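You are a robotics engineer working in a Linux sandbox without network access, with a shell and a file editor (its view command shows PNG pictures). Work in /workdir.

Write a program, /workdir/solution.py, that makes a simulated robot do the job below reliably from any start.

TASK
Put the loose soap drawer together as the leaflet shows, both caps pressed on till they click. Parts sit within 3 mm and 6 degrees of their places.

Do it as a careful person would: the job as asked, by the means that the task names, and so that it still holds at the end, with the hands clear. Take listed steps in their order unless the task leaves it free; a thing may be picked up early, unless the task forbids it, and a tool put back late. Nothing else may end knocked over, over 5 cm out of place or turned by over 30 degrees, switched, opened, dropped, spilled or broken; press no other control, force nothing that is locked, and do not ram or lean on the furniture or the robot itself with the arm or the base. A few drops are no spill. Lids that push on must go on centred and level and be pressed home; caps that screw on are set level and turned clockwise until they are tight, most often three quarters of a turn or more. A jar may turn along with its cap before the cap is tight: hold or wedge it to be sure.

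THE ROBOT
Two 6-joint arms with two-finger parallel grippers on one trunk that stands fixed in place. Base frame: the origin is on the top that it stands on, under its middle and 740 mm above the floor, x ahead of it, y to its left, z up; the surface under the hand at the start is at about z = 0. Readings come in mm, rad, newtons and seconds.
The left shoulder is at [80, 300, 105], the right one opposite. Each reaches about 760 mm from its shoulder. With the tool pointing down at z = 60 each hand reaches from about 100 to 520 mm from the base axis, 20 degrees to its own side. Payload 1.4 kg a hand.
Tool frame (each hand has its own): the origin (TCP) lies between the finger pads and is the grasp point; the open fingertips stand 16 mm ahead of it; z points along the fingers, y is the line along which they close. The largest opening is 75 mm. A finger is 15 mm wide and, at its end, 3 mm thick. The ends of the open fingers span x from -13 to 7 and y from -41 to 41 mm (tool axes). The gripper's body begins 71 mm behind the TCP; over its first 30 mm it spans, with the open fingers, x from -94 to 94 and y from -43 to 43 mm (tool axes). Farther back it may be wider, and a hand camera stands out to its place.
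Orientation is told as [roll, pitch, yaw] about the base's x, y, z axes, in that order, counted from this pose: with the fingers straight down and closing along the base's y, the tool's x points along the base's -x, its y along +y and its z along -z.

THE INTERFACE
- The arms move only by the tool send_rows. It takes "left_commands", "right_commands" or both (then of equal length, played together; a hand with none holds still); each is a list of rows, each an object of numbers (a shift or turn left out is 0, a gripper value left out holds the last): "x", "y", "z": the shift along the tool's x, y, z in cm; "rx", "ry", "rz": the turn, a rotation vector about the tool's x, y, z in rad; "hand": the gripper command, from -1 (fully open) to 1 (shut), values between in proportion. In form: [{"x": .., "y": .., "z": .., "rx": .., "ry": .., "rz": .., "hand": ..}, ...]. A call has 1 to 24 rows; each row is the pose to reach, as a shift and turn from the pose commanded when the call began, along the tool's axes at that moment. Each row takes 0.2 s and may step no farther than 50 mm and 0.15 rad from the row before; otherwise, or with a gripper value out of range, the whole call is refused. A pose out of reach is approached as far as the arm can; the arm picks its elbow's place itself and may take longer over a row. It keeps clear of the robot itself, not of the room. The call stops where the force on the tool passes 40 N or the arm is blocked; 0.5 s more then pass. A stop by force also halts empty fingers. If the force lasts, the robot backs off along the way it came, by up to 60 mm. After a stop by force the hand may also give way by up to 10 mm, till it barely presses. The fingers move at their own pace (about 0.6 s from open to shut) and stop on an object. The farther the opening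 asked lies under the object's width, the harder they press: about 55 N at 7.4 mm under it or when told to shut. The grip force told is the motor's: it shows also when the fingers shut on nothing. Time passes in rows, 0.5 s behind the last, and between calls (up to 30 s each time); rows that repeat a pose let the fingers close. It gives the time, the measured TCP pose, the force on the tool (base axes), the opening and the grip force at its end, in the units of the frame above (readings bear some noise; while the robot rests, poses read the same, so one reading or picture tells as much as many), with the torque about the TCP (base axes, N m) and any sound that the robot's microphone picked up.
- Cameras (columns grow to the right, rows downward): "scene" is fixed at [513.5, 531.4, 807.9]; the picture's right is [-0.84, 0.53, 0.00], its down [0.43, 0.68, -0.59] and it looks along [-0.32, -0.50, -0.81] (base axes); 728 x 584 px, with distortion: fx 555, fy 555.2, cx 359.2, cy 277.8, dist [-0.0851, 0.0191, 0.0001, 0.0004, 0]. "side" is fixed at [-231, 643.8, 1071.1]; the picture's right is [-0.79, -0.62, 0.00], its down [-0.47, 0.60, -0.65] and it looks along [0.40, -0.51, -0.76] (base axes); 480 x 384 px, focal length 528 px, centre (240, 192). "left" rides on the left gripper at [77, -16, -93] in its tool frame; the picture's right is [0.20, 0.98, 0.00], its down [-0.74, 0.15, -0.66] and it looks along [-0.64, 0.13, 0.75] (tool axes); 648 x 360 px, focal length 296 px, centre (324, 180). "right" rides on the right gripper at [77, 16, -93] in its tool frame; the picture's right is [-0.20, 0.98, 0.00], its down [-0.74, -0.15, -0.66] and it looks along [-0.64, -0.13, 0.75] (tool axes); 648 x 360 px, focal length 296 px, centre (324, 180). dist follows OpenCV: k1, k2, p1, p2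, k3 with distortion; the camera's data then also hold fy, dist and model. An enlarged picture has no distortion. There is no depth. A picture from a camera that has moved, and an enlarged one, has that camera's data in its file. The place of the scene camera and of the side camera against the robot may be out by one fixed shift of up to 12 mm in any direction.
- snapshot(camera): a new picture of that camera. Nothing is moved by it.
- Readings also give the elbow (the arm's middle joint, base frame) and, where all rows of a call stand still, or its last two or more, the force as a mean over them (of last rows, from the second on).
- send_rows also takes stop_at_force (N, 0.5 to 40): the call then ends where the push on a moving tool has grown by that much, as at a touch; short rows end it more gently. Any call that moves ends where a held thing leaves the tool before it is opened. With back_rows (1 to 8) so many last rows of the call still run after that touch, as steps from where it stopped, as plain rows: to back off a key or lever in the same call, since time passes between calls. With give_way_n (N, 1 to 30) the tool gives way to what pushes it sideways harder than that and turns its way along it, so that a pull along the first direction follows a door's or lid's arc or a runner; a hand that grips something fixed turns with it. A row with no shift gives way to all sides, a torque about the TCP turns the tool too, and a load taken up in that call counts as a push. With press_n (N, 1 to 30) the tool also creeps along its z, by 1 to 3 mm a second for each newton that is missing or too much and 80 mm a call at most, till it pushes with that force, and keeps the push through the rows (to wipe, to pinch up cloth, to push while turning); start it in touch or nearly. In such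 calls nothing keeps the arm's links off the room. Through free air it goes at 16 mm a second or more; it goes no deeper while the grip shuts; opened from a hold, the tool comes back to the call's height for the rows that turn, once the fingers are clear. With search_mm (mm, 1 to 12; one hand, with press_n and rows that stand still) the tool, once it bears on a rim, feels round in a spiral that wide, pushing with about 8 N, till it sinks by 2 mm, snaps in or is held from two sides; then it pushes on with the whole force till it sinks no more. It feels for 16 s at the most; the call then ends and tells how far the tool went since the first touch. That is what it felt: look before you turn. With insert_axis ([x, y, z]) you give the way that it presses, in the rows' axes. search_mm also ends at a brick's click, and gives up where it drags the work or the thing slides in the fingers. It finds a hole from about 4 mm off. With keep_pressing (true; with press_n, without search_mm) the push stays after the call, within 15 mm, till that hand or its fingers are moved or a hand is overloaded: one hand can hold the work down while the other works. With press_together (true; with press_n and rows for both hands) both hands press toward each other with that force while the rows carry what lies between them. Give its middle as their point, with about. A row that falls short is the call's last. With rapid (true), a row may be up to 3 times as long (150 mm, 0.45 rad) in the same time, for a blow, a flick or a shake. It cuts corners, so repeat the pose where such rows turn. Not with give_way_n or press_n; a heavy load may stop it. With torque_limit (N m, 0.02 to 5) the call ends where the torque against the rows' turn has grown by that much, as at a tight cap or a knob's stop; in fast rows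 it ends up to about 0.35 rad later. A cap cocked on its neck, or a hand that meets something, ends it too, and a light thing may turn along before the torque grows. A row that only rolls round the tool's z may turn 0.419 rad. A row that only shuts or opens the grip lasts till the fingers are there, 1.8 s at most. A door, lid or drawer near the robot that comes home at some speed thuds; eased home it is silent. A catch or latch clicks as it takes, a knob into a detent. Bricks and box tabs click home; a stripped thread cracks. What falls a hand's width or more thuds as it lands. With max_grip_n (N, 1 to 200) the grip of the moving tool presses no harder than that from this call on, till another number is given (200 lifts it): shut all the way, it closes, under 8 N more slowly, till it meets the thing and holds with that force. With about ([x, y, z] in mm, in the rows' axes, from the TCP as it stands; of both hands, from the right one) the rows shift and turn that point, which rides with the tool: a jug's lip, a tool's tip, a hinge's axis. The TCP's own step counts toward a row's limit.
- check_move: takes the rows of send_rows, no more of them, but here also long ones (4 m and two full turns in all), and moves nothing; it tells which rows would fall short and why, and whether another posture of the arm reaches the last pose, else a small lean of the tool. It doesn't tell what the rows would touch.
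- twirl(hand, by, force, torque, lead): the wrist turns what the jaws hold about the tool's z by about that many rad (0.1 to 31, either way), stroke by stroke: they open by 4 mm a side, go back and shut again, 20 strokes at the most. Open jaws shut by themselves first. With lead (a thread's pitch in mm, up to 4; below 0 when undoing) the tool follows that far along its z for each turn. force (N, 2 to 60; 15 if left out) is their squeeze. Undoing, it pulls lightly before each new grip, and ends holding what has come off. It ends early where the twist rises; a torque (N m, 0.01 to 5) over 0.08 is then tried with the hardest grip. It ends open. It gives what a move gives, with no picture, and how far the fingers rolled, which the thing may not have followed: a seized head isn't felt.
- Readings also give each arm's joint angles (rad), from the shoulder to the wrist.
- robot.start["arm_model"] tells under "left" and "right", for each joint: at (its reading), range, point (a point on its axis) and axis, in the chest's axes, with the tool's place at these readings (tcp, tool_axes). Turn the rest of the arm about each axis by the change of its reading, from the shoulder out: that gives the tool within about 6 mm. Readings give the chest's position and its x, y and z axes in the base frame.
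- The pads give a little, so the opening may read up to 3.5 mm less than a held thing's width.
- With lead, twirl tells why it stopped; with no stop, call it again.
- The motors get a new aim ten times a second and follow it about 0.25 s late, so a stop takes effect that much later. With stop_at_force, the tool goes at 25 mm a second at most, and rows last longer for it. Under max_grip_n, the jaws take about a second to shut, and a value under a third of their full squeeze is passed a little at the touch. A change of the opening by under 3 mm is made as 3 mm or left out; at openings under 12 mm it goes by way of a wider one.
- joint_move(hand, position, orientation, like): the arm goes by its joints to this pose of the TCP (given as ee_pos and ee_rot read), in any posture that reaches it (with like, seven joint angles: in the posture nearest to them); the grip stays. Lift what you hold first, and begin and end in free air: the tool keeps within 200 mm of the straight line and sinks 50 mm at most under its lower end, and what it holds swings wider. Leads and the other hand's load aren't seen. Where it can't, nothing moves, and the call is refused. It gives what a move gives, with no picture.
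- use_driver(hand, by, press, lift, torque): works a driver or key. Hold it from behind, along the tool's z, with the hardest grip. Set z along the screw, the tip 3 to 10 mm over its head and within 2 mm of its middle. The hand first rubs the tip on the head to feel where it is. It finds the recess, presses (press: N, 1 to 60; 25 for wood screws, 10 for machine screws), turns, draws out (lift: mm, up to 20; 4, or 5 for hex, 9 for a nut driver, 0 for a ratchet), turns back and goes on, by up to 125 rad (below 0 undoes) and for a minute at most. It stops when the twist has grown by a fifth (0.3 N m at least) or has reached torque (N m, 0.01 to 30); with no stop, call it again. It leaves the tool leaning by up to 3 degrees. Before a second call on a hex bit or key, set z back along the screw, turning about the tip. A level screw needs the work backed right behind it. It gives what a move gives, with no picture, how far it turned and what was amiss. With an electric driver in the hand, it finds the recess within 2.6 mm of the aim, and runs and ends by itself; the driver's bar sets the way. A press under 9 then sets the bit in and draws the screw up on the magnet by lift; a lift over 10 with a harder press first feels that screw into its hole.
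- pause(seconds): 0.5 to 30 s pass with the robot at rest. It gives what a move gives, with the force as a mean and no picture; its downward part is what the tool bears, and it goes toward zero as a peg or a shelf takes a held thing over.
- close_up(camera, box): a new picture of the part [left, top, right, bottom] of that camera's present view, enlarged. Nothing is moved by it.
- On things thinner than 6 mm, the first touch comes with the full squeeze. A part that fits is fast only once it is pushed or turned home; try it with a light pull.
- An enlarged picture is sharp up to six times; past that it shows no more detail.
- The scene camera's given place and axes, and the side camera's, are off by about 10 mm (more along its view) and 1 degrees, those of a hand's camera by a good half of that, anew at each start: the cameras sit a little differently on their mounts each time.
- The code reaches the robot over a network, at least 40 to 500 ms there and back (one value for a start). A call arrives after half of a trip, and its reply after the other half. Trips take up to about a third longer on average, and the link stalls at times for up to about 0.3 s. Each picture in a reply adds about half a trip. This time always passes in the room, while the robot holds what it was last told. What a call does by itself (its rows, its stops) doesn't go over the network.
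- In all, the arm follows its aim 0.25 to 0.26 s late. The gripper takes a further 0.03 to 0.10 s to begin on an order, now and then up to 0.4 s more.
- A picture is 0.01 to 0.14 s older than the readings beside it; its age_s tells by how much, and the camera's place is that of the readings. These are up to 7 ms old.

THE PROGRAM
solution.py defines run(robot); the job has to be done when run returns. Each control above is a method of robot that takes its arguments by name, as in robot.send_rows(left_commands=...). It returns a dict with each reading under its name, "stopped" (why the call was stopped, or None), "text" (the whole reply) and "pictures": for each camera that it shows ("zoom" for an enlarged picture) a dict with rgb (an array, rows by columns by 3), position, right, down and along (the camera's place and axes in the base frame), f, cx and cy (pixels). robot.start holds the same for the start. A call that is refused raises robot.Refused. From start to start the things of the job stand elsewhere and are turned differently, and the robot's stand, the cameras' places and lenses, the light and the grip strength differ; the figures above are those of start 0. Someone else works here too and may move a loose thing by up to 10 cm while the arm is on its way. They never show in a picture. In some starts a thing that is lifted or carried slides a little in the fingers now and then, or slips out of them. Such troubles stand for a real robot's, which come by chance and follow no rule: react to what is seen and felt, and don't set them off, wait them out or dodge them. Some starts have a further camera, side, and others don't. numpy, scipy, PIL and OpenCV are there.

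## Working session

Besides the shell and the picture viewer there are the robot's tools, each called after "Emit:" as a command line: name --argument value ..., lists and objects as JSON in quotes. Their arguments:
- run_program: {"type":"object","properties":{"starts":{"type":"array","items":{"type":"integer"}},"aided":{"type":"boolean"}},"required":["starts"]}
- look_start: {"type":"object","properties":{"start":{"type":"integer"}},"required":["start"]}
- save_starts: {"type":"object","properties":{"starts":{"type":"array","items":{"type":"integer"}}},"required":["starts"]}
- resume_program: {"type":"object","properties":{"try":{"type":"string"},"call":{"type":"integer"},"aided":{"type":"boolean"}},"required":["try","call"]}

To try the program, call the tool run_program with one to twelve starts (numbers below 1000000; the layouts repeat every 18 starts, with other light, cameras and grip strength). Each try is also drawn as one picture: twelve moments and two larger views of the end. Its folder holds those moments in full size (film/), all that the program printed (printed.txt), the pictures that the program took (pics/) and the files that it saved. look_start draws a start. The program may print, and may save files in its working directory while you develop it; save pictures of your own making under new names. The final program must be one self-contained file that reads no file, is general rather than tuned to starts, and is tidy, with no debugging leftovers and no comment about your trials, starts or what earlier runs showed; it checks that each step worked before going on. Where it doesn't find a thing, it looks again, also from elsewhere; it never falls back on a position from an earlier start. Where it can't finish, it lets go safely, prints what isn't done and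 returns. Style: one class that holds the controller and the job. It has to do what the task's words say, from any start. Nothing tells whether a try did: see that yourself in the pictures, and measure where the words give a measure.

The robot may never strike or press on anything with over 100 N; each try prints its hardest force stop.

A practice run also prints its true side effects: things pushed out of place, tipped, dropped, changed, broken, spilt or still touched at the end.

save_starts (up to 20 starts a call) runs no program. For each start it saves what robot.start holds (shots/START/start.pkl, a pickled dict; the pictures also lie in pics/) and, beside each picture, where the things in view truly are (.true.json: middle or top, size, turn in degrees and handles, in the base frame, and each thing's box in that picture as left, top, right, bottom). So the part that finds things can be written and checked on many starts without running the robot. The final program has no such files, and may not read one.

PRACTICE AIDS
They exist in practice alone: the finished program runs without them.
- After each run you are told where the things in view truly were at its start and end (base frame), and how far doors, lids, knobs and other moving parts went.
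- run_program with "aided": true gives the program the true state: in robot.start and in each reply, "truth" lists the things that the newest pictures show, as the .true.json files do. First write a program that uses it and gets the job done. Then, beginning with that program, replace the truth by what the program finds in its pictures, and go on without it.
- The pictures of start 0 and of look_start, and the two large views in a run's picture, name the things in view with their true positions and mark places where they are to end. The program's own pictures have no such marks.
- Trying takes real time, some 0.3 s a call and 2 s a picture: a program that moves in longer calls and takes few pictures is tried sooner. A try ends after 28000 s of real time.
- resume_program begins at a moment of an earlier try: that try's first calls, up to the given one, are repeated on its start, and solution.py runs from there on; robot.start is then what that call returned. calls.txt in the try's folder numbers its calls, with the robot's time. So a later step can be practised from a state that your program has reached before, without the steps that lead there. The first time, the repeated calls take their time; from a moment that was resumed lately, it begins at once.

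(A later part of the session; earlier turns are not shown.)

```bash
cd /workdir && cat src/f_plan.py src/b_shapes.py
```

```text
# ---------------------------------------------------------------- the parts and how to hold them

PAD = 10.0          # the point of the pads, along the tool's z, that is set on a part's grip point
HOVER = 45.0        # from how far back a hand looks at what it is about to take
LIFT = 18.0         # straight up, clear of a rack
PICK_GAP, DROP_GAP = 14.0, 7.0      # how much wider than the part the fingers open to take and to leave it


def spins(count, axis=EZ, about=(0, 0, 0)):
    return pose(about) @ pose(rotation=turn(np.arange(count)[:, None] * axis * 2 * np.pi / count)) @ inverse(pose(about))


def grips(across, width, *points, pad=PAD):
    """Tool poses that close along a direction on grip points, from all round. Each point has its cost."""
    across = np.array(across, float)
    ahead = -EZ if abs(across[2]) < 0.5 else EX
    rows = []
    for side in (across, -across):
        start = pose(rotation=np.c_[np.cross(side, ahead), side, ahead])
        rows += [(pose(point[:3]) @ spin @ start @ pose(-pad * EZ), width, point[3])
                 for point in points for spin in spins(36, across)]
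    return rows


def part(name, seat, entry, symmetry, lookalikes, handles, rests, sites, crown, cap=False, host="drawer"):
    """Seat: its place in its host. Entry: how far above that it first meets anything.
    Symmetry: turns that change nothing. Lookalikes: turns that change only details.
    Rests: turns in which it lies still. Sites: where it goes in first. Crown: where it is pressed."""
    form = SHAPES[name]
    tools, widths, costs = (np.array(column) for column in zip(*handles))
    _, first = np.unique(np.array([min(twins.round(3).reshape(len(symmetry), -1).tolist())
                                   for twins in symmetry @ tools[:, None]]) + 0.0, axis=0, return_index=True)
    free = clearance(gripper_balls("left", tools[first], widths[first] + 2), [body(name, form, pose())]) > 0.6
    kept = first[free]
    outer = form.edges[~form.mark & (form.edges[:, 6:9] != 0).any(1), :3]
    outer = outer[np.unique((outer / 9).round(), axis=0, return_index=True)[1]]
    return Record(name=name, form=form, seat=pose(seat), entry=entry, symmetry=symmetry, lookalikes=lookalikes, cap=cap,
                  rests=turn(np.pi / 2 * np.array(rests)), sites=np.array(sites, float), crown=np.array(crown, float),
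                  host=host, setbacks=0, last=None, inspected=False,
                  grips=tools[kept], widths=widths[kept], costs=costs[kept], balls=np.c_[outer, np.zeros(len(outer))])


def kit_parts():
    """The loose parts in the leaflet's order."""
    def flips(name, quarter=None):
        middle = SHAPES[name].middle
        turns = spins(2, EZ, middle)[:, None] @ spins(4 if quarter is not None else 2,
                                                      EX if quarter is None else quarter, middle)
        return turns.reshape(-1, 4, 4)

    def ends(name):
        return spins(2, EX, SHAPES[name].middle)

    def wall(half):
        return (grips(EX, 4, (0, 0, 43, 0), (0, 0, 48, 0.7), (0, 0, 10, 1), (0, half - 10, 28, 1), (0, 10 - half, 28, 1),
                      (0, half - 12, 45, 1.2), (0, 12 - half, 45, 1.2))
                + grips(EZ, 55, *[(x, y, 27.5, 1.5) for x in (-4.6, 4.6) for y in (0, half - 12, 12 - half)]))

    def tube(width, length, *heights):
        return (grips(EY, width, *[(0, 0, z, cost) for z, cost in heights])
                + grips(EY, width, *[(0, 0, z, cost + 1.2) for z, cost in heights], pad=13.5)
                + [row for row in grips(EZ, length, (0, 0, length / 2, 1.5), pad=12) if row[0][0, 2] > 0.99])

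    long = (grips(EY, 4, (8, 0, 43, 0), (-3, 0, 43, 0), (20, 0, 43, 0.3), (32, 0, 43, 0.8), (-45, 0, 43, 1.2), (8, 0, 10, 1))
            + grips(EZ, 55, *[(x, y, 27.5, abs(x) / 30) for x in (-45, 0, 25) for y in (-3, 0, 3)]))
    cup = (grips(EX, 6, (-19, 0, 44, 0), (-19, 0, 48, 0.8))
           + grips(EY, 52.4, *[(x, 0, z, 1 + abs(x) / 40) for x in (-35, 0, 35) for z in (10, 30)])
           + grips(EZ, 38.6, *[(x, y, 20.7, 2.5) for x in (-40, 5) for y in (-28, 28)]))
    sieve = [row for spin in spins(24)[:12]
             for row in grips(spin[:3, 1], 12, (0, 0, 43, 0), (0, 0, 47.5, 0.7), (0, 0, 22, 1))]
    sieve += grips(EY, 52.6, (0, 0, 2, 2)) + grips(EX, 57.4, (0, 0, 2, 2))
    panel = (grips(EX, 16.8, *[(-5.6, y, z, abs(y) / 30 + (z - 59) / 6) for y in (-25, 0, 25) for z in (59, 62)])
             + grips(EX, 14, (-7, 0, 12, 1), (-7, 55, 35, 3), (-7, -55, 35, 3))
             + grips(EZ, 70, *[(-7, y, 35, 2) for y in (-25, 0, 25)]))
    half, full, up = spins(2), spins(24), 0 * EZ
    return [part("long divider", (0, -12, 4), 56, spins(1), flips("long divider"), long,
                 [EX, -EX], [(88, 0, 0), (-88, 0, 0)], (0, 0, 55)),
            part("liquid gate", (50, 31, 4), 56, half, ends("liquid gate"), wall(40.5),
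                 [EY], [(0, 37, 0), (0, -37, 0)], (0, 0, 55)),
            part("short divider", (-22, -43, 4), 56, half, spins(4, EX, SHAPES["short divider"].middle), wall(28.6),
                 [EY], [(0, 26, 0), (0, -26, 0)], (0, 0, 55)),
            part("softener cup", (37.7, -43.8, 4), 56, spins(1), flips("softener cup"), cup,
                 [up], [(50, 0, 0), (-50, 0, 0)], (-19, 0, 54)),
            part("siphon cap", (25, 0, 12), 24, full, ends("siphon cap"),
                 tube(19, 42, (32, 0), (36, 0.6), (21, 0.3), (10, 0.2), (4, 1)),
                 [up, EX], [(0, 0, 0)], (0, 0, 42), True, "softener cup"),
            part("prewash sieve", (-57.2, -43.8, 4), 56, half, spins(4)[:2], sieve,
                 [up], [(25, 0, 0), (-25, 0, 0)], (0, 0, 52)),
            part("release catch", (75, 32, 38), 9, full, ends("release catch"),
                 tube(18, 20, (12, 0), (15, 0.4), (17.5, 1.2), (8, 0), (5, 0.4), (2.5, 1.2)),
                 [up, EX], [(0, 0, 0)], (0, 0, 20), True),
            part("level float", (-30, 32, 4), 46, (full[:, None] @ ends("level float")).reshape(-1, 4, 4), spins(1),
                 tube(24, 22.2, (13, 0), (16.5, 0.4), (19.5, 1.2)), [up, EX], [(0, 0, 0)], (0, 10, 22.2)),
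            part("front panel", (-95.3, 0, 0), 60, spins(1), flips("front panel"), panel,
                 [up, -EY], [(3, 82, 5), (3, -82, 5)], (-7, 0, 70))]


def strain(arm, tools):
    """Cost of holding the tool in each of several poses, given along the first axis."""
    room = leeway(joints_for(arm, tools)).min(0)
    return np.where(room > 0.04, 0.08 / np.maximum(room, 0.04), np.inf)


def slant(tools):
    lean = np.arccos(np.clip(-tools[..., 2, 2], -1, 1))
    return np.where(lean < 1.05, (lean / 0.55) ** 2, np.inf)


def crowding(room, least=0.8):
    return np.where(room > least, 0.12 * np.maximum(5 - room, 0) ** 2, np.inf)


def room_at(arm, tools, widths, obstacles, most=5.0):
    return clearance(arm_balls(arm, joints_for(arm, tools), widths), obstacles, most)


def eased(arm, tools):
    """The poses, leaned outward where the arm is too short for them."""
    outward = unit(np.cross(tools[..., :3, 3] - arm.base[:3, 3], EZ))
    for _ in range(3):
        short = leeway(joints_for(arm, tools))[..., None] < 0.08
        tools = nudged(tools, np.concatenate([0 * outward, 0.1 * outward * short], -1))
    return tools


def hovering(arm, tools):
    return eased(arm, tools @ pose(-HOVER * EZ))


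def pick_costs(arm, item, frame, obstacles, wanted=None):
    """Cost of taking a part that lies at a pose, for each of its grips (or the wanted ones) and symmetries."""
    tools = frame @ item.symmetry @ item.grips[:, None]
    cost = item.costs[:, None] + slant(tools) + (0 if wanted is None else np.where(wanted, 0, np.inf)[:, None])
    able = np.nonzero(np.isfinite(cost))
    cost[able] += strain(arm, np.array([tools[able], tools[able] @ pose(-HOVER / 3 * EZ), shifted(tools[able], LIFT * EZ)]))
    for stage in (lambda at: at, lambda at: at @ pose(-HOVER / 3 * EZ), lambda at: hovering(arm, at)):
        able = np.nonzero(np.isfinite(cost))
        widths = np.minimum(item.widths[able[0]] + PICK_GAP, WIDEST)
        cost[able] += crowding(room_at(arm, stage(tools[able]), widths, obstacles))
    return cost


def put_costs(arm, item, holds, widths, seat, obstacles, least=0.8):
    """Cost of seating a part with each hold and symmetry, and how far above its seat it has to be let go."""
    tools = seat @ item.symmetry @ holds[:, None]
    cost = slant(tools) + strain(arm, np.array([tools, shifted(tools, (max(item.entry, 40) + 10) * EZ)]))
    extra, early = np.full(cost.shape, np.inf), np.zeros(cost.shape)
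    for height in (0, 3, 6, 10):
        able = np.nonzero(np.isfinite(cost) & (extra > 0.3 * height) & (height < item.entry - 2))
        room = room_at(arm, shifted(tools[able], height * EZ), widths[able[0]] + DROP_GAP, obstacles)
        price = 0.3 * height + crowding(room, least)
        early[able] = np.where(price < extra[able], height, early[able])
        extra[able] = np.minimum(price, extra[able])
    return cost + extra, early


def resting_places(item, drawer, obstacles, count):
    """Poses in which a part would lie still and clear of everything, on the board or on the top before it."""
    form, tries = item.form, 60 * count
    frames = upright(CHANCE.uniform([170, -330, 0], [430, 330, 0], (tries, 3)), CHANCE.uniform(-np.pi, np.pi, tries))
    frames = frames @ pose(rotation=CHANCE.choice(item.rests, tries)) @ pose(-form.middle)
    corners = apply(frames, np.array(list(np.ndindex(2, 2, 2))) * (form.high - form.low) + form.low)
    over = gaps(SHAPES["board"].solids, apply(inverse(drawer), corners * [1, 1, 0] + [0, 0, 6]))
    inside = np.abs(apply(inverse(drawer), corners)[..., :2] - SHAPES["board"].middle[:2]) < SHAPES["board"].high[:2] - 10
    on = inside.all((1, 2))
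    frames = shifted(frames, EZ * (on * BOARD_TOP - corners[..., 2].min(1))[:, None])
    others = [thing for thing in obstacles if thing.name not in ("table", "board")]
    room = clearance(placed(frames, item.balls), others, 40) + 20 * CHANCE.random(tries)
    order = np.argsort(-room)
    return frames[order[((on | (over.min(1) > 30)) & (room > 32))[order]]][:count]


def partner_costs(item, giver, hold, width, taker, costs):
    """The given costs of the taker's grips, with what it adds to take the part from the giver's hold."""
    tools = inverse(hold) @ item.symmetry @ item.grips[:, None]
    cost = costs[:, None] + np.where(tools[..., 2, 2] < 0.45, 0.8 * (tools[..., 2, 2] + 0.4) ** 2, np.inf)
    able = np.nonzero(np.isfinite(cost))
    widths = np.minimum(item.widths[able[0]] + PICK_GAP, WIDEST)
    room = np.full(len(widths), 6.0)
    for back, gap in ((0, 0), (0, DROP_GAP), (HOVER / 3, 0)):
        rest = np.flatnonzero(room > 2)
        balls = gripper_balls(taker.hand, tools[able][rest] @ pose(-back * EZ), widths[rest])
        room[rest] = np.minimum(room[rest], clearance(balls, gripper_bodies(giver.hand, pose(), width + gap), 6))
    cost[able] += crowding(room - 1, 1)
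    return cost


def meeting(giver, taker, between, obstacles):
    """The giver's tool pose for a handover, with the taker's tool at the given pose from it."""
    joints = CHANCE.uniform(LIMITS[0] * [0.6, 0.5, 1, 1, 1, 1], LIMITS[1] * [0.6, 0.7, 0.9, 1, 1, 1], (6000, 6))
    tools = pose(CHANCE.uniform([210, -90, 120], [350, 90, 220], (len(joints), 3)), tool_at(giver, joints)[:, :3, :3])
    both = ((giver, tools), (taker, tools @ between))
    cost = tools[:, 2, 3] / 100 + sum(2 * strain(arm, np.array([at, at @ pose(-HOVER * EZ)])) + at[:, 2, 2] for arm, at in both)
    for index in np.argsort(cost)[:min(np.isfinite(cost).sum(), 40)]:
        here = [joints_for(arm, at[index]) for arm, at in both]
        if (min(room_at(arm, at[index] @ pose([0 * EZ, -HOVER * EZ]), 50, obstacles, 30).min() for arm, at in both) > 25
                and clearance(arm_balls(taker, here[1], 50), arm_bodies(giver, here[0], 50)[3:], 20) > 15):
            return tools[index]
    return None


# ---------------------------------------------------------------- ways through the air

def route(arm, goal, width, load, obstacles):
    """Joint angles along a free way from where the arm is to the goal, or None."""
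    def room(joints):
        return clearance(arm_balls(arm, joints, width, load), obstacles, 30)

    ends = np.array([arm.joints, goal])
    end_room, end_tools = room(ends), tool_at(arm, ends)[:, :3, 3]
    rise = np.array([0, -1.0, 0.3, 0.3, 0, 0])
    lifts = np.array([(a, b) for a in (0, 0.12, 0.25, 0.45) for b in (0, 0.12, 0.25, 0.45)])
    lifts = np.vstack([lifts[np.argsort(lifts.sum(1))], CHANCE.uniform(0.05, 0.7, (120, 2))])
    best, best_cost = None, np.inf
    for index, lift in enumerate(lifts):
        vias = ends + lift[:, None] * rise + (index >= 16) * CHANCE.normal(size=(2, 6)) * lift[:, None] * 0.5
        corners = np.vstack([ends[0], np.clip(vias, LIMITS[0] + 0.03, LIMITS[1] - 0.03), ends[1]])
        lengths = np.linalg.norm(np.diff(corners, axis=0) * [1, 1, 0.8, 0.5, 0.5, 0.25], axis=1)
        if lengths.sum() >= best_cost or (index >= 16 and best is not None):
            continue
        way = np.vstack([np.linspace(a, b, int(length / 0.03) + 2)[1:]
                         for a, b, length in zip(corners, corners[1:], lengths)])
        apart = np.linalg.norm(tool_at(arm, way)[:, None, :3, 3] - end_tools, axis=2)
        found = room(way)
        if (found > np.minimum((np.minimum(end_room, 8) - 3 + 0.12 * apart).min(1), 14)).all():
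            cost = lengths.sum() + 0.04 * np.maximum(np.minimum((end_room + 0.3 * apart).min(1), 30) - found, 0).max()
            if cost < best_cost:
                best, best_cost = way, cost
    return best


def vantages(arm, target, near, far, steep=(0.6, 1.45)):
    """Joint angles at which the arm's camera has a point before it, and the camera's places."""
    count = 3000
    rise, bearing = CHANCE.uniform(*steep, count), CHANCE.uniform(-np.pi, np.pi, count)
    axes = (turn(np.multiply.outer(bearing, EZ)) @ turn(np.multiply.outer(np.pi / 2 + rise, EY))
            @ turn(np.multiply.outer(CHANCE.uniform(-np.pi, np.pi, count), EZ)))
    eyes = target - axes[:, :, 2] * CHANCE.uniform(near, far, (count, 1))
    joints = joints_for(arm, pose(eyes, axes @ turn(-0.24 * EX)) @ inverse(arm.mount))
    able = (leeway(joints) > 0.1) & (np.abs(joints[:, 0]) < 1.5)
    return joints[able], eyes[able]
# ---------------------------------------------------------------- the kit
# Millimetres. The drawer's frame has its origin under the drawer's middle, x toward its back and z up.
# Each part's frame has its origin at its foot and lies parallel to the drawer's when the part is seated.

def pair(x0, x1, y0, y1, z0, z1, bevel=0.3, x=None, y=None):
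    """Two boxes, mirrored about the given x or y and counted from there."""
    if x is not None:
        return [box(x + side * x0, x + side * x1, y0, y1, z0, z1, bevel) for side in (1, -1)]
    return [box(x0, x1, y + side * y0, y + side * y1, z0, z1, bevel) for side in (1, -1)]


def tray(length, width, wall, foot, floor, top):
    return [*pair(-length, length, width - wall, width, foot, top, y=0),
            *pair(length - wall, length, wall - width, width - wall, foot, top, x=0),
            box(wall - length, length - wall, wall - width, width - wall, foot, floor)]


def plate(length, width):
    """A divider's wall with the lead-in at its foot."""
    return [hull([(x * (length - cut), y * (width - cut), z)
                  for x in (1, -1) for y in (1, -1) for z, cut in ((0, 1.4), (1.5, 0), (55, 0))])]


def bored(radius, height, bore, ends, groove=None):
    marks = [ring_edge(0, 0, height * (up > 0), bore, up, flat=True) for up in ends]
    return [rod(0, 0, radius, 0, height)], marks + ([ring_edge(0, 0, groove, radius)] if groove else [])


def kit_shapes():
    flange = hull([(x, y, z) for y in (-82, 82) for x, z in
                   ((-95, 0), (-92, 0), (-92, 57.8), (-93.5, 60), (-94.5, 60), (-95, 57.8))])
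    drawer = [flange, box(92, 95, -75, 75, 0, 60), *pair(-92, 92, 72, 75, 0, 60, y=0), box(-92, 92, -72, 72, 0, 4),
              *pair(-92, -87, 2.25, 5.35, 4, 52.3, 0.1, y=-12), *pair(87, 92, 2.25, 5.35, 4, 52.3, 0.1, y=-12),
              *pair(2.25, 5.35, -72, -67, 4, 52.3, 0.1, x=-22), *pair(2.25, 5.35, 67, 72, 4, 52.3, 0.1, x=50),
              rod(-30, 32, 4, 4, 50, 1.5), rod(75, 32, 8, 4, 38, 0.6), rod(75, 32, 4, 38, 47, 1.5)]
    clips = [*pair(-62, -38, 75.3, 87.7, 0, 10, 2, y=0), *pair(58, 82, 75.3, 87.7, 0, 10, 2, y=0),
             box(95.5, 107.7, -30, 30, 0, 10, 2), *pair(-26, 14, 2.3, 8.6, 0, 12, 1, y=145),
             *pair(2.3, 8.6, 230, 270, 0, 12, 1, x=50), *pair(2.3, 8.6, 230, 270, 0, 12, 1, x=-30),
             *pair(7.5, 13.6, -270, -170, 0, 12, 1, x=90)]
    long, short, gate = plate(91.6, 2), plate(2, 28.6), plate(2, 40.5)
    ribs = pair(2.2, 5.4, 2, 7, 2.7, 48, 0.1, x=50) + pair(2.2, 5.4, -7, -2, 2.7, 48, 0.1, x=-22)
    cup = tray(53.2, 26.2, 3, 1.4, 4.3, 40) + [box(-22, -16, -14, 14, 4.3, 54, 1), rod(25, 0, 8, 4.3, 12, 0.6),
                                               rod(25, 0, 5, 12, 36, 1.5)]
    panel = [box(-14, 0, -88, 88, 0, 70, 2.5), box(0, 2.8, -70, 70, 60, 63),
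             *pair(0, 3.8, 82.6, 88, 5.5, 56.3, y=0), *pair(3.8, 7, 77, 88, 5.5, 56.3, y=0)]
    sieve = [box(-28.7, 28.7, -26.3, 26.3, 1, 5.2, 0.5), rod(0, 0, 6, 5.2, 52)]
    sheet = hull([(x, y, z) for y in (-210, 210) for x, z in ((-96, 1), (-94, 0), (41, 264), (39, 265))])
    prop = hull([(x, y, z) for y in (-200, 200) for x, z in ((-93, 0), (96, 0), (39, 255))])
    return {"table": shape("wood", [box(-100, 800, -700, 700, -40, 0)]),
            "mast": shape("black", [rod(0, 0, 50, 0, 110), rod(0, 0, 24, 110, 900)]),
            "leaflet": shape("white", [sheet], plain=[prop], bulk=[prop]),
            "drawer": shape("white", drawer),
            "board": shape("grey", [box(-145, 125, -330, 330, -12, 0, 1.5)]),
            "clips": shape("black", clips),
            "long divider": shape("purple", long + ribs, bulk=long),
            "liquid gate": shape("blue", gate),
            "short divider": shape("purple", short),
            "softener cup": shape("pink", cup, plain=[box(-52, 52, -25, 25, 0, 1.4)],
                                  bulk=[box(-53.2, 53.2, -26.2, 26.2, 0, 40)]),
            "siphon cap": shape("blue", *bored(9.5, 42, 5.5, [-1], 26)),
            "prewash sieve": shape("teal", sieve, plain=[box(-27.7, 27.7, -25.3, 25.3, 0, 1)], bulk=sieve),
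            "release catch": shape("green", *bored(9, 20, 4.5, [-1], 11)),
            "level float": shape("red", *bored(12, 22.2, 5.4, [-1, 1])),
            "front panel": shape("white", panel, bulk=panel[:1])}


SHAPES = kit_shapes()
```

```bash
cd /workdir && cat dev/tail_log.py dev/tail_a.py dev/tail_f.py dev/fr.py dev/b.sh dev/build.sh
```

```text
import pickle, time, os, traceback
np.set_printoptions(precision=2,suppress=True,linewidth=200)
LOG=Record(depth=0,n=0,job=None,save=True)
def _draw(seen,things,scene):
    im=np.clip(seen.rgb,0,255).astype(np.uint8).copy()
    for t in things:
        l=outline(seen,t,scene,pitch=6,most=1500)
        if len(l.index)<3: continue
        for p in l.pixel:
            q=np.round(p).astype(int); im[q[1],q[0]:q[0]+2]=(255,255,0) if t is things[0] else (255,0,0)
    return cv2.resize(im,(648,int(648*im.shape[0]/im.shape[1])))
def _mont(I,name):
    if not I: return
    h=max(i.shape[0] for i in I); I=[np.pad(i,((0,h-i.shape[0]),(0,0),(0,0))) for i in I]
    while len(I)%2: I.append(0*I[0])
    cv2.imwrite(name,np.vstack([np.hstack(I[k:k+2]) for k in range(0,len(I),2)])[:,:,::-1],[cv2.IMWRITE_JPEG_QUALITY,88])
def P(*a): print(f"{LOG.job.reply['clock']:6.1f}#{LOG.calls}"+' '*LOG.depth,*a,flush=True)
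def D(job,F):
    F=inverse(job.world['drawer'].pose)@F; return f"{F[:3,3].round(1)}{np.degrees(turn_vector(F)).round(1)}"
def wrap(name,before=None,after=None):
    f=getattr(SoapDrawerJob,name)
    def g(self,*a,**k):
        if before: before(self,*a,**k)
        LOG.depth+=1
        try: r=f(self,*a,**k)
        except Setback as e:
            LOG.depth-=1
            if name=='measure': _m(self,None,*a,**k)
            raise
        LOG.depth-=1
        if after: after(self,r,*a,**k)
        return r
    setattr(SoapDrawerJob,name,g)
def _m(job,r,item,views,doubt,marks):
    t=job.world[item.name]; LOG.n+=1
    P(f'm{LOG.n}',[v.camera.name[0] for v in views],f'{t.score:.2f}/{t.count}','moved',r and round(r,1),D(job,t.pose),[round(getattr(v.camera,"score",0),2) for v in views])
    if LOG.save: _mont([_draw(v,[t]+marks,job.scene()) for v in views],f'm{LOG.n}.jpg')
wrap('measure',None,_m)
wrap('best_way',None,lambda j,r,item,*a: P('way',item.name,r.arm.hand,r.step.__name__,f'{r.cost:.1f}',r.details[1] if len(r.details)==2 else ''))
wrap('take',lambda j,arm,item,grip,w: P('take',arm.hand,item.name,grip[:3,3].round(),grip[:3,2],w),lambda j,r,arm,*a: P('got',arm.width))
for _n in ('insert','set_down','hand_over','lower','push','let_go','check'):
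    wrap(_n,(lambda n: lambda j,*a,**k: P(n))(_n)); getattr(SoapDrawerJob,_n).__name__=_n
wrap('inspect',None,lambda j,r,item: P('inspected',item.name,D(j,j.world[item.name].pose),round(j.world[item.name].score,2),round(j.world[item.name].lead)))
wrap('forget',lambda j,item: P('forget',item.name))
wrap('look_about',lambda j,v,l,lap: P('look_about',[i.name for i in j.missing()]))
def _g(j,r,arm,goal,*a,**k):
    s=step_to(j.tool(arm),goal)
    if LOG.glides or r: P('glide',arm.hand[0],s[:3].round(1),np.degrees(s[3:]).round(1),'F',np.array(j.reply[arm.hand+'_contact_force']),k or '',j.reply['stopped'] or '')
wrap('glide',None,_g)
_ident=identify
def identify(item,views,known,frames):
    r=_ident(item,views,known,frames)
    if len(views)<7 and LOG.save:
        LOG.n+=1; P(f'i{LOG.n}',item.name,f'{r.score:.2f}/{r.count} lead {r.lead:.0f}'); _mont([_draw(v,[r],known+[r]) for v in views],f'm{LOG.n}.jpg')
    return r
class Counted:
    def __init__(s,r): s.r=r; s.start=r.start; s.Refused=r.Refused; LOG.calls=0; s.keys=set(r.start)
    def __getattr__(s,n):
        f=getattr(s.r,n)
        def g(**k):
            out=f(**k); LOG.calls+=1
            new=[l for l in out['text'].splitlines() if not l.startswith(('clock','left','right','chest','stopped','truth','picture','zoom')) and l.strip()]
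            if new and n=='send_rows': P('TEXT',new[:3],[x for x in out if x not in s.keys])
            return out
        return g
def checkpoint(job,name):
    d={k:v for k,v in vars(job).items() if k not in('robot','reply','parts')}
    d['items']=[{k:getattr(p,k) for k in('setbacks','last','inspected')} for p in job.parts]; d['calls']=LOG.calls
    pickle.dump(d,open(name+'.pkl','wb')); P('checkpoint',name)
wrap('assemble',lambda j,item: checkpoint(j,'ck_'+item.name.split()[0]))
wrap('survey',None,lambda j,r: P('surveyed',[(i.name[:6],round(j.world[i.name].score,2)) for i in j.parts]))
LOG.glides=False
def begin(robot):
    LOG.job=job=SoapDrawerJob(Counted(robot)); return job
LOG.glides=True
def run(robot):
    job=begin(robot)
    job.survey()
    for item in job.parts[:2]:
        item.setbacks=0
        for k in range(5):
            if item.name in job.seated: break
            try: job.advance(item)
            except Setback as e: P('SETBACK',e); job.get_clear()
    P('cpu',time.process_time())
def run(robot):
    job=begin(robot); arm=job.arms[0]; N=arm.nominal; rng=np.random.default_rng(1)
    S=Record(C=job.read_tool('left')); log=[]
    def go(qs,tag,**k):
        T=tool_at(N,np.array(qs)); mv=inverse(S.C)@T
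        rows=[dict(zip(("x","y","z","rx","ry","rz"),np.r_[m[:3,3]/10,turn_vector(m)].tolist())) for m in mv]
        r=job.reply=robot.send_rows(left_commands=rows,**k); S.C=T[-1]
        log.append((tag,np.array(qs[-1]),joints_for(N,job.read_tool('left')),np.array(r['left_joint angles']),r['clock'],r['stopped'],np.array(r['left_contact_force'])))
    q0=joints_for(N,S.C); q=joints_for(N,pose([330,200,170],turn(-0.35*EY)@turn(-0.2*EX)@DOWN)); print(q0,q)
    go(np.linspace(q0,q,12)[1:],'t')
    for k in range(64):
        s=1 if (k<10 or 30<=k<50) else -1
        q=q+s*0.0015*np.array([1,1,1,2,2,2]); go([q],'a')
    base=q.copy()
    for k in range(120):
        size=[0.004,0.008,0.016][k%3]; n=1+(k//3)%3
        q1=q+np.clip(rng.normal(size=6),-1.5,1.5)*size*np.array([1,1,1,2,2,2])-0.05*(q-base)
        go(np.linspace(q,q1,n+1)[1:],'b' if k<80 else 'c',**({} if k<80 else dict(stop_at_force=12))); q=q1
        if k%10==0: go([q]*3,'rest')
    pickle.dump(log,open('data.pkl','wb'))
import pickle,numpy as np,sys,cv2
try:
    import matplotlib; matplotlib.use('Agg'); import matplotlib.pyplot as plt
except Exception as e: plt=None; print(e)
np.set_printoptions(precision=1,suppress=True,linewidth=200)
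L=pickle.load(open(sys.argv[1],'rb'))
tag=np.array([l[0] for l in L]); C=np.array([l[1] for l in L]); Q=np.array([l[2] for l in L]); J=np.array([l[3] for l in L])
a=np.flatnonzero(tag=='a')
for i in a[:52]: print(((C[i]-C[0])*1000)[[0,3]],(Q[i]-C[0])*1000,'   ',(J[i]-J[0])[[0,1,3,4,5,6]]*1000)
#!/bin/bash
cd /workdir; cat dev/tail_log.py dev/tail_$1.py > /tmp/tail.py; dev/build.sh; cp dev/lib.py /tmp/lib.py; dev/build.sh /tmp/tail.py; cp /tmp/lib.py dev/lib.py
#!/bin/bash
# usage: build.sh tail.py  -> solution.py = src/*.py + tail
cd /workdir; python - "$@" <<'PY'
import sys,glob
out=''
for f in sorted(glob.glob('src/*.py')):
    t=open(f).read().strip('\n')
    out+=('' if not out else '\n\n' if t.startswith('    ') else '\n\n\n')+t
out+='\n'
if len(sys.argv)>1: out+='\n\n'+open(sys.argv[1]).read()
open('solution.py','w').write(out); compile(out,'solution.py','exec')
open('dev/lib.py','w').write(out)
PY
```

```bash
cd /workdir && cat src/c_vision.py
```

```text
# ---------------------------------------------------------------- pictures

HUES = {"purple": (0.58, 0.39, 0.80), "blue": (0.20, 0.42, 0.75), "pink": (0.80, 0.47, 0.58),
        "teal": (0.18, 0.58, 0.58), "red": (0.78, 0.16, 0.16), "green": (0.30, 0.58, 0.27),
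        "wood": (0.78, 0.60, 0.42)}
CHROMA = np.array([[1.0, -0.5, -0.5], [0.0, 0.866, -0.866]], np.float32)


def likeness(rgb, colour):
    """From 0 to 1: how well pixels match a colour."""
    red, green, blue = rgb[..., 0], rgb[..., 1], rgb[..., 2]
    bright = np.maximum(np.maximum(red, green), blue)
    if colour == "black":
        return np.clip(1.4 - bright / 100, 0, 1)
    u, v = (red - (green + blue) / 2) / (bright + 12), 0.866 * (green - blue) / (bright + 12)
    if colour == "grey":
        return 1 - likeness(rgb, "wood")
    if colour == "white":
        return np.clip(bright / 200, 0, 1.2) * np.clip(1.5 - 3.5 * np.hypot(u, v), 0, 1)
    hue = CHROMA @ HUES[colour] / max(HUES[colour])
    strength = float(np.linalg.norm(hue))
    cos, sin = (hue / strength).tolist()
    match = (u * cos + v * sin - 1.6 * np.abs(v * cos - u * sin)) / strength
    return np.clip(2.2 * match - (0.75 if colour == "blue" else 0.4), 0, 1)


def body(name, form, frame, doubt=None):
    """A shape or camera at a pose. With a doubt (a covariance), a fit may move it."""
    return Record(name=name, form=form, pose=frame, doubt=doubt)


def camera_pose(picture):
    axes = np.c_[picture["right"], picture["down"], picture["along"]]
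    u, _, v = np.linalg.svd(axes)
    return pose(picture["position"], u @ v)


def view(picture, gains, camera, arms=(), riders=()):
    """A picture, with the bodies of the arms as they stood; riders are given in the camera's frame."""
    rgb = cv2.GaussianBlur(np.asarray(picture["rgb"], np.float32), (0, 0), 0.7) * gains
    return Record(rgb=rgb, camera=camera, f=picture["f"], size=np.array(rgb.shape[1::-1]),
                  centre=np.array([picture["cx"], picture["cy"]]) - 0.5, arms=list(arms), riders=list(riders))


def blockers(seen):
    return seen.arms + [body(rider.name, rider.form, seen.camera.pose @ rider.pose) for rider in seen.riders]


def project(seen, points):
    local = (points - seen.camera.pose[:3, 3]) @ seen.camera.pose[:3, :3]
    depth = np.maximum(local[..., 2], 1.0)
    return local[..., :2] / depth[..., None] * seen.f + seen.centre, depth


def pixel_rays(seen, pixels):
    return np.c_[(pixels - seen.centre) / seen.f, np.ones(len(pixels))] @ seen.camera.pose[:3, :3].T


def in_frame(seen, pixels, rim=3):
    return ((pixels >= rim) & (pixels <= seen.size - 1 - rim)).all(-1)


def cast(bodies, origin, rays, shrink=0.0):
    """Depth and index of the first body on each ray."""
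    depth, which = np.full(len(rays), np.inf), np.full(len(rays), -1)
    ways = unit(rays)
    for index, thing in enumerate(bodies):
        axes = thing.pose[:3, :3]
        middle = axes @ thing.form.middle + thing.pose[:3, 3] - origin
        reach = middle @ middle - thing.form.radius ** 2
        near = np.flatnonzero(ways @ middle > (np.sqrt(reach) if reach > 0 else -np.inf))
        if len(near):
            hit = ray_depths(thing.form.solids, (origin - thing.pose[:3, 3]) @ axes, rays[near] @ axes, shrink)
            closer = hit < depth[near]
            depth[near[closer]], which[near[closer]] = hit[closer], index
    return depth, which


def outline(seen, thing, scene, pitch=9.0, most=450):
    """Samples of the thing's edges that the view shows, with their places and normals in the picture."""
    form, axes, eye = thing.form, thing.pose[:3, :3], seen.camera.pose[:3, 3]
    pixel, depth = project(seen, apply(thing.pose, form.edges[:, :3]))
    index = np.flatnonzero((depth > 25) & in_frame(seen, pixel, -60))
    share = 1.5 * seen.f / depth[index] / pitch
    share *= np.clip(60 / (form.radius * seen.f / depth[index]), 1, 3)
    share *= min(1.0, 2 * most / max(np.minimum(share, 1).sum(), 1))
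    index = index[form.lot[index] < share]
    if len(index) < 3:
        return Record(index=index)
    point, tangent, side1, side2 = np.split(form.edges[index, :12], 4, axis=1)
    bevel = form.edges[index, 12:]
    sight = unit((eye - thing.pose[:3, 3]) @ axes - point)
    facing1, facing2 = (side1 * sight).sum(1), (side2 * sight).sum(1)
    flank, both = ~side1.any(1), side1 + side2
    out = unit(np.cross(tangent, sight))
    out *= np.where((out * both).sum(1, keepdims=True) < 0, -1, 1)
    rim = flank | ((facing1 * facing2 < 0) & ~form.hollow[index])
    point = point + bevel * (np.where(rim[:, None], out, unit(both)) - both)
    out[flank] *= np.sign(bevel[flank])
    world = apply(thing.pose, point)
    pixel, depth = project(seen, world)
    along = project(seen, world + 0.1 * tangent @ axes.T)[0] - pixel
    normal = unit(along)[:, ::-1] * [1, -1]
    normal *= np.sign(((project(seen, world + 0.1 * out @ axes.T)[0] - pixel) * normal).sum(1, keepdims=True) + 1e-12)
    keep = (rim | (np.minimum(facing1, facing2) > np.where(form.mark[index], 0.2, 0.06))) & in_frame(seen, pixel)
    keep &= np.linalg.norm(along, axis=1) > 0.02 * seen.f / depth
    keep, scene = np.flatnonzero(keep), scene + blockers(seen)
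    keep = keep[cast(scene, eye, pixel_rays(seen, pixel[keep]), 0.12)[0] > depth[keep] - 1.0]
    beyond = cast(scene, eye, pixel_rays(seen, pixel[keep] + 3 * normal[keep]))[1]
    alike = np.array([other.form.colour == form.colour for other in scene] + [False])
    return Record(seen=seen, thing=thing, index=index[keep], point=point[keep], pixel=pixel[keep],
                  normal=normal[keep], depth=depth[keep], rim=rim[keep], free=rim[keep] & ~alike[beyond],
                  soft=np.where(rim[keep], 0.0, 0.4 * np.abs(bevel[keep, 0])))


def profiles(line, reach):
    """Edge strength across each sample, from -reach to reach pixels."""
    steps = np.arange(-reach - 3, reach + 4, dtype=np.float32)
    across = (line.pixel[:, None] + steps[:, None] * line.normal[:, None]).astype(np.float32)
    tangent = (line.normal[:, None, ::-1] * [1, -1]).astype(np.float32)
    rgb = sum(cv2.remap(line.seen.rgb, across + k * tangent, None, cv2.INTER_LINEAR, borderMode=cv2.BORDER_REPLICATE)
              for k in (-2.0, 0.0, 2.0)) / 3
    change = np.linalg.norm(rgb[:, 4:-2] - rgb[:, 2:-4], axis=2)
    strength = change ** 2 / (change ** 2 + 9.0 ** 2)
    like = likeness(rgb, line.thing.form.colour)
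    inside, outside = like[:, :-6], like[:, 6:]
    if line.thing.form.colour in HUES:
        gate = np.where(line.free[:, None], np.clip(2 * (inside - outside), 0.03, 1),
                        np.clip(np.minimum(inside, outside), 0.03, 0.6))
    else:
        gate = np.where(line.free[:, None], np.clip(0.45 + 3.5 * (inside - outside), 0.15, 1), 0.6)
    return change, strength * gate


def find_peaks(line, reach, count=4):
    """Adds the likeliest edge crossings of each sample to the outline."""
    change, score = profiles(line, reach)
    before, here, after = change[:, :-2], change[:, 1:-1], change[:, 2:]
    score = score[:, 1:-1] * ((here > before) & (here >= after))
    steps = np.arange(1 - reach, reach)
    best = np.argsort(-score * np.exp(-0.7 * (steps / reach) ** 2), axis=1)[:, :count]
    exact = steps + np.clip((before - after) / np.minimum(2 * (before + after - 2 * here), -1e-6), -0.5, 0.5)
    line.offsets = np.take_along_axis(exact, best, 1)
    line.weights = np.take_along_axis(score, best, 1)


def sensitivity(line):
    """The samples' offsets along their normals, and how these change with a step of thing and camera."""
    seen = line.seen
    world = apply(line.thing.pose, line.point)
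    pixel, depth = project(seen, world)
    lean = ((pixel - seen.centre) * line.normal).sum(1)
    rate = np.c_[line.normal * seen.f, -lean] / depth[:, None] @ seen.camera.pose[:3, :3].T
    rates = [(mover, sign * np.c_[rate, np.cross(world - mover.pose[:3, 3], rate)])
             for mover, sign in ((line.thing, 1), (seen.camera, -1)) if mover.doubt is not None]
    return ((pixel - line.pixel) * line.normal).sum(1), rates


def match(line, offset, blur):
    """Each sample's distance to its edge in the picture, and how sure that match is."""
    miss = line.offsets - offset[:, None]
    weight = line.weights * np.exp(-0.5 * (miss / blur[:, None]) ** 2)
    total = weight.sum(1)
    return (weight * miss).sum(1) / (total + 1e-9), total / (total + 0.2)


def noise(line):
    return np.hypot(0.6, (0.12 + line.soft) * line.seen.f / line.depth)


def fit(views, things, scene, rounds=3):
    """Moves the doubtful things and cameras until the things' edges lie on those in the views.

    Each mover gets its remaining covariance as .left, each thing and camera its share of matched
    samples as .score and their number as .count."""
    movers = list({id(m): m for m in [v.camera for v in views] + things if m.doubt is not None}.values())
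    slots = {id(m): slice(6 * i, 6 * i + 6) for i, m in enumerate(movers)}
    priors = [(m.pose.copy(), np.linalg.inv(m.doubt)) for m in movers]
    for mover in movers:
        mover.left = mover.doubt
    lines = []
    for lap in range(rounds if movers else 0):
        lines = [outline(seen, thing, scene) for seen in views for thing in things
                 if thing.doubt is not None or seen.camera.doubt is not None]
        lines = [line for line in lines if len(line.index) > 2]
        for line in lines:
            line.floor = noise(line)
            line.blur = np.sqrt(sum(((rate @ (4 * m.left * (lap > 0) + m.doubt * 0.08 ** lap)) * rate).sum(1)
                                    for m, rate in sensitivity(line)[1]))
            find_peaks(line, int(np.clip(2.2 * np.percentile(line.blur, 80) + 3, 4, 60)))
        for sweep in range(7):
            normal, pull = np.zeros((6 * len(movers),) * 2), np.zeros(6 * len(movers))
            for mover, (start, firm) in zip(movers, priors):
                normal[slots[id(mover)], slots[id(mover)]] = firm
                pull[slots[id(mover)]] = firm @ step_to(mover.pose, start)
            for line in lines:
                offset, rates = sensitivity(line)
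                blur = np.hypot(1.5 * line.floor, line.blur * 0.72 ** sweep)
                miss, sure = match(line, offset, blur)
                weight = 0.25 * sure / (line.floor ** 2 + 0.1 * blur ** 2)
                for mover, rate in rates:
                    pull[slots[id(mover)]] += rate.T @ (weight * miss)
                    for other, other_rate in rates:
                        normal[slots[id(mover)], slots[id(other)]] += rate.T @ (weight[:, None] * other_rate)
            covariance = np.linalg.inv(normal)
            step = covariance @ pull
            for mover in movers:
                mover.pose = nudged(mover.pose, step[slots[id(mover)]])
                mover.left = covariance[slots[id(mover)], slots[id(mover)]]
    for item in things + [seen.camera for seen in views]:
        found = [agreement(line) for line in lines if line.thing is item or line.seen.camera is item]
        item.count = sum(len(f) for f in found)
        item.score = sum(f.sum() for f in found) / max(item.count, 1)
    return lines


def agreement(line):
    return match(line, sensitivity(line)[0], 1.5 * noise(line))[1] * 1.25


def search(views, mover, things, scene):
    """Tries steps of the mover all over its doubt and takes the one that puts most samples on edges."""
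    lines = [outline(seen, thing, scene, most=200) for seen in views for thing in things
             if mover is thing or mover is seen.camera]
    lines, root = [line for line in lines if len(line.index) > 2], np.linalg.cholesky(mover.doubt)
    if not lines:
        return
    for line in lines:
        line.rate = next(rate for owner, rate in sensitivity(line)[1] if owner is mover) @ root
        line.span = np.linalg.norm(line.rate, axis=1).mean()
        line.reach = int(min(3 * line.span, 120)) + 3
        line.table = profiles(line, line.reach)[1].astype(np.float32)
    rates = np.vstack([line.rate / line.span for line in lines])
    _, gain, axes = np.linalg.svd(rates / np.sqrt(len(rates)), full_matrices=False)
    steps = CHANCE.normal(size=(7000, 6)) * 1.2
    for width in (0.2, 0.14, 0.1, 0.06, 0.03):
        total = -0.004 * len(rates) * (steps ** 2).sum(1)
        for line in lines:
            size = 2 * int(width * line.span / 2 + 0.5) + 1
            table = cv2.blur(cv2.dilate(line.table, np.ones((1, size))), (size, 1))
            at = np.clip(steps @ line.rate.T + line.reach + 0.5, 0, 2 * line.reach).astype(int)
            total += table.ravel()[at + np.arange(len(table)) * table.shape[1]].sum(1)
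        best = steps[np.argsort(-total)[:40]]
        scatter = CHANCE.normal(size=(40, 40, 6)) * np.minimum(0.4 * width / gain, 0.5) @ axes
        steps = np.vstack([best, (best[:, None] + scatter).reshape(-1, 6)])
    mover.pose = nudged(mover.pose, root @ best[0])
```

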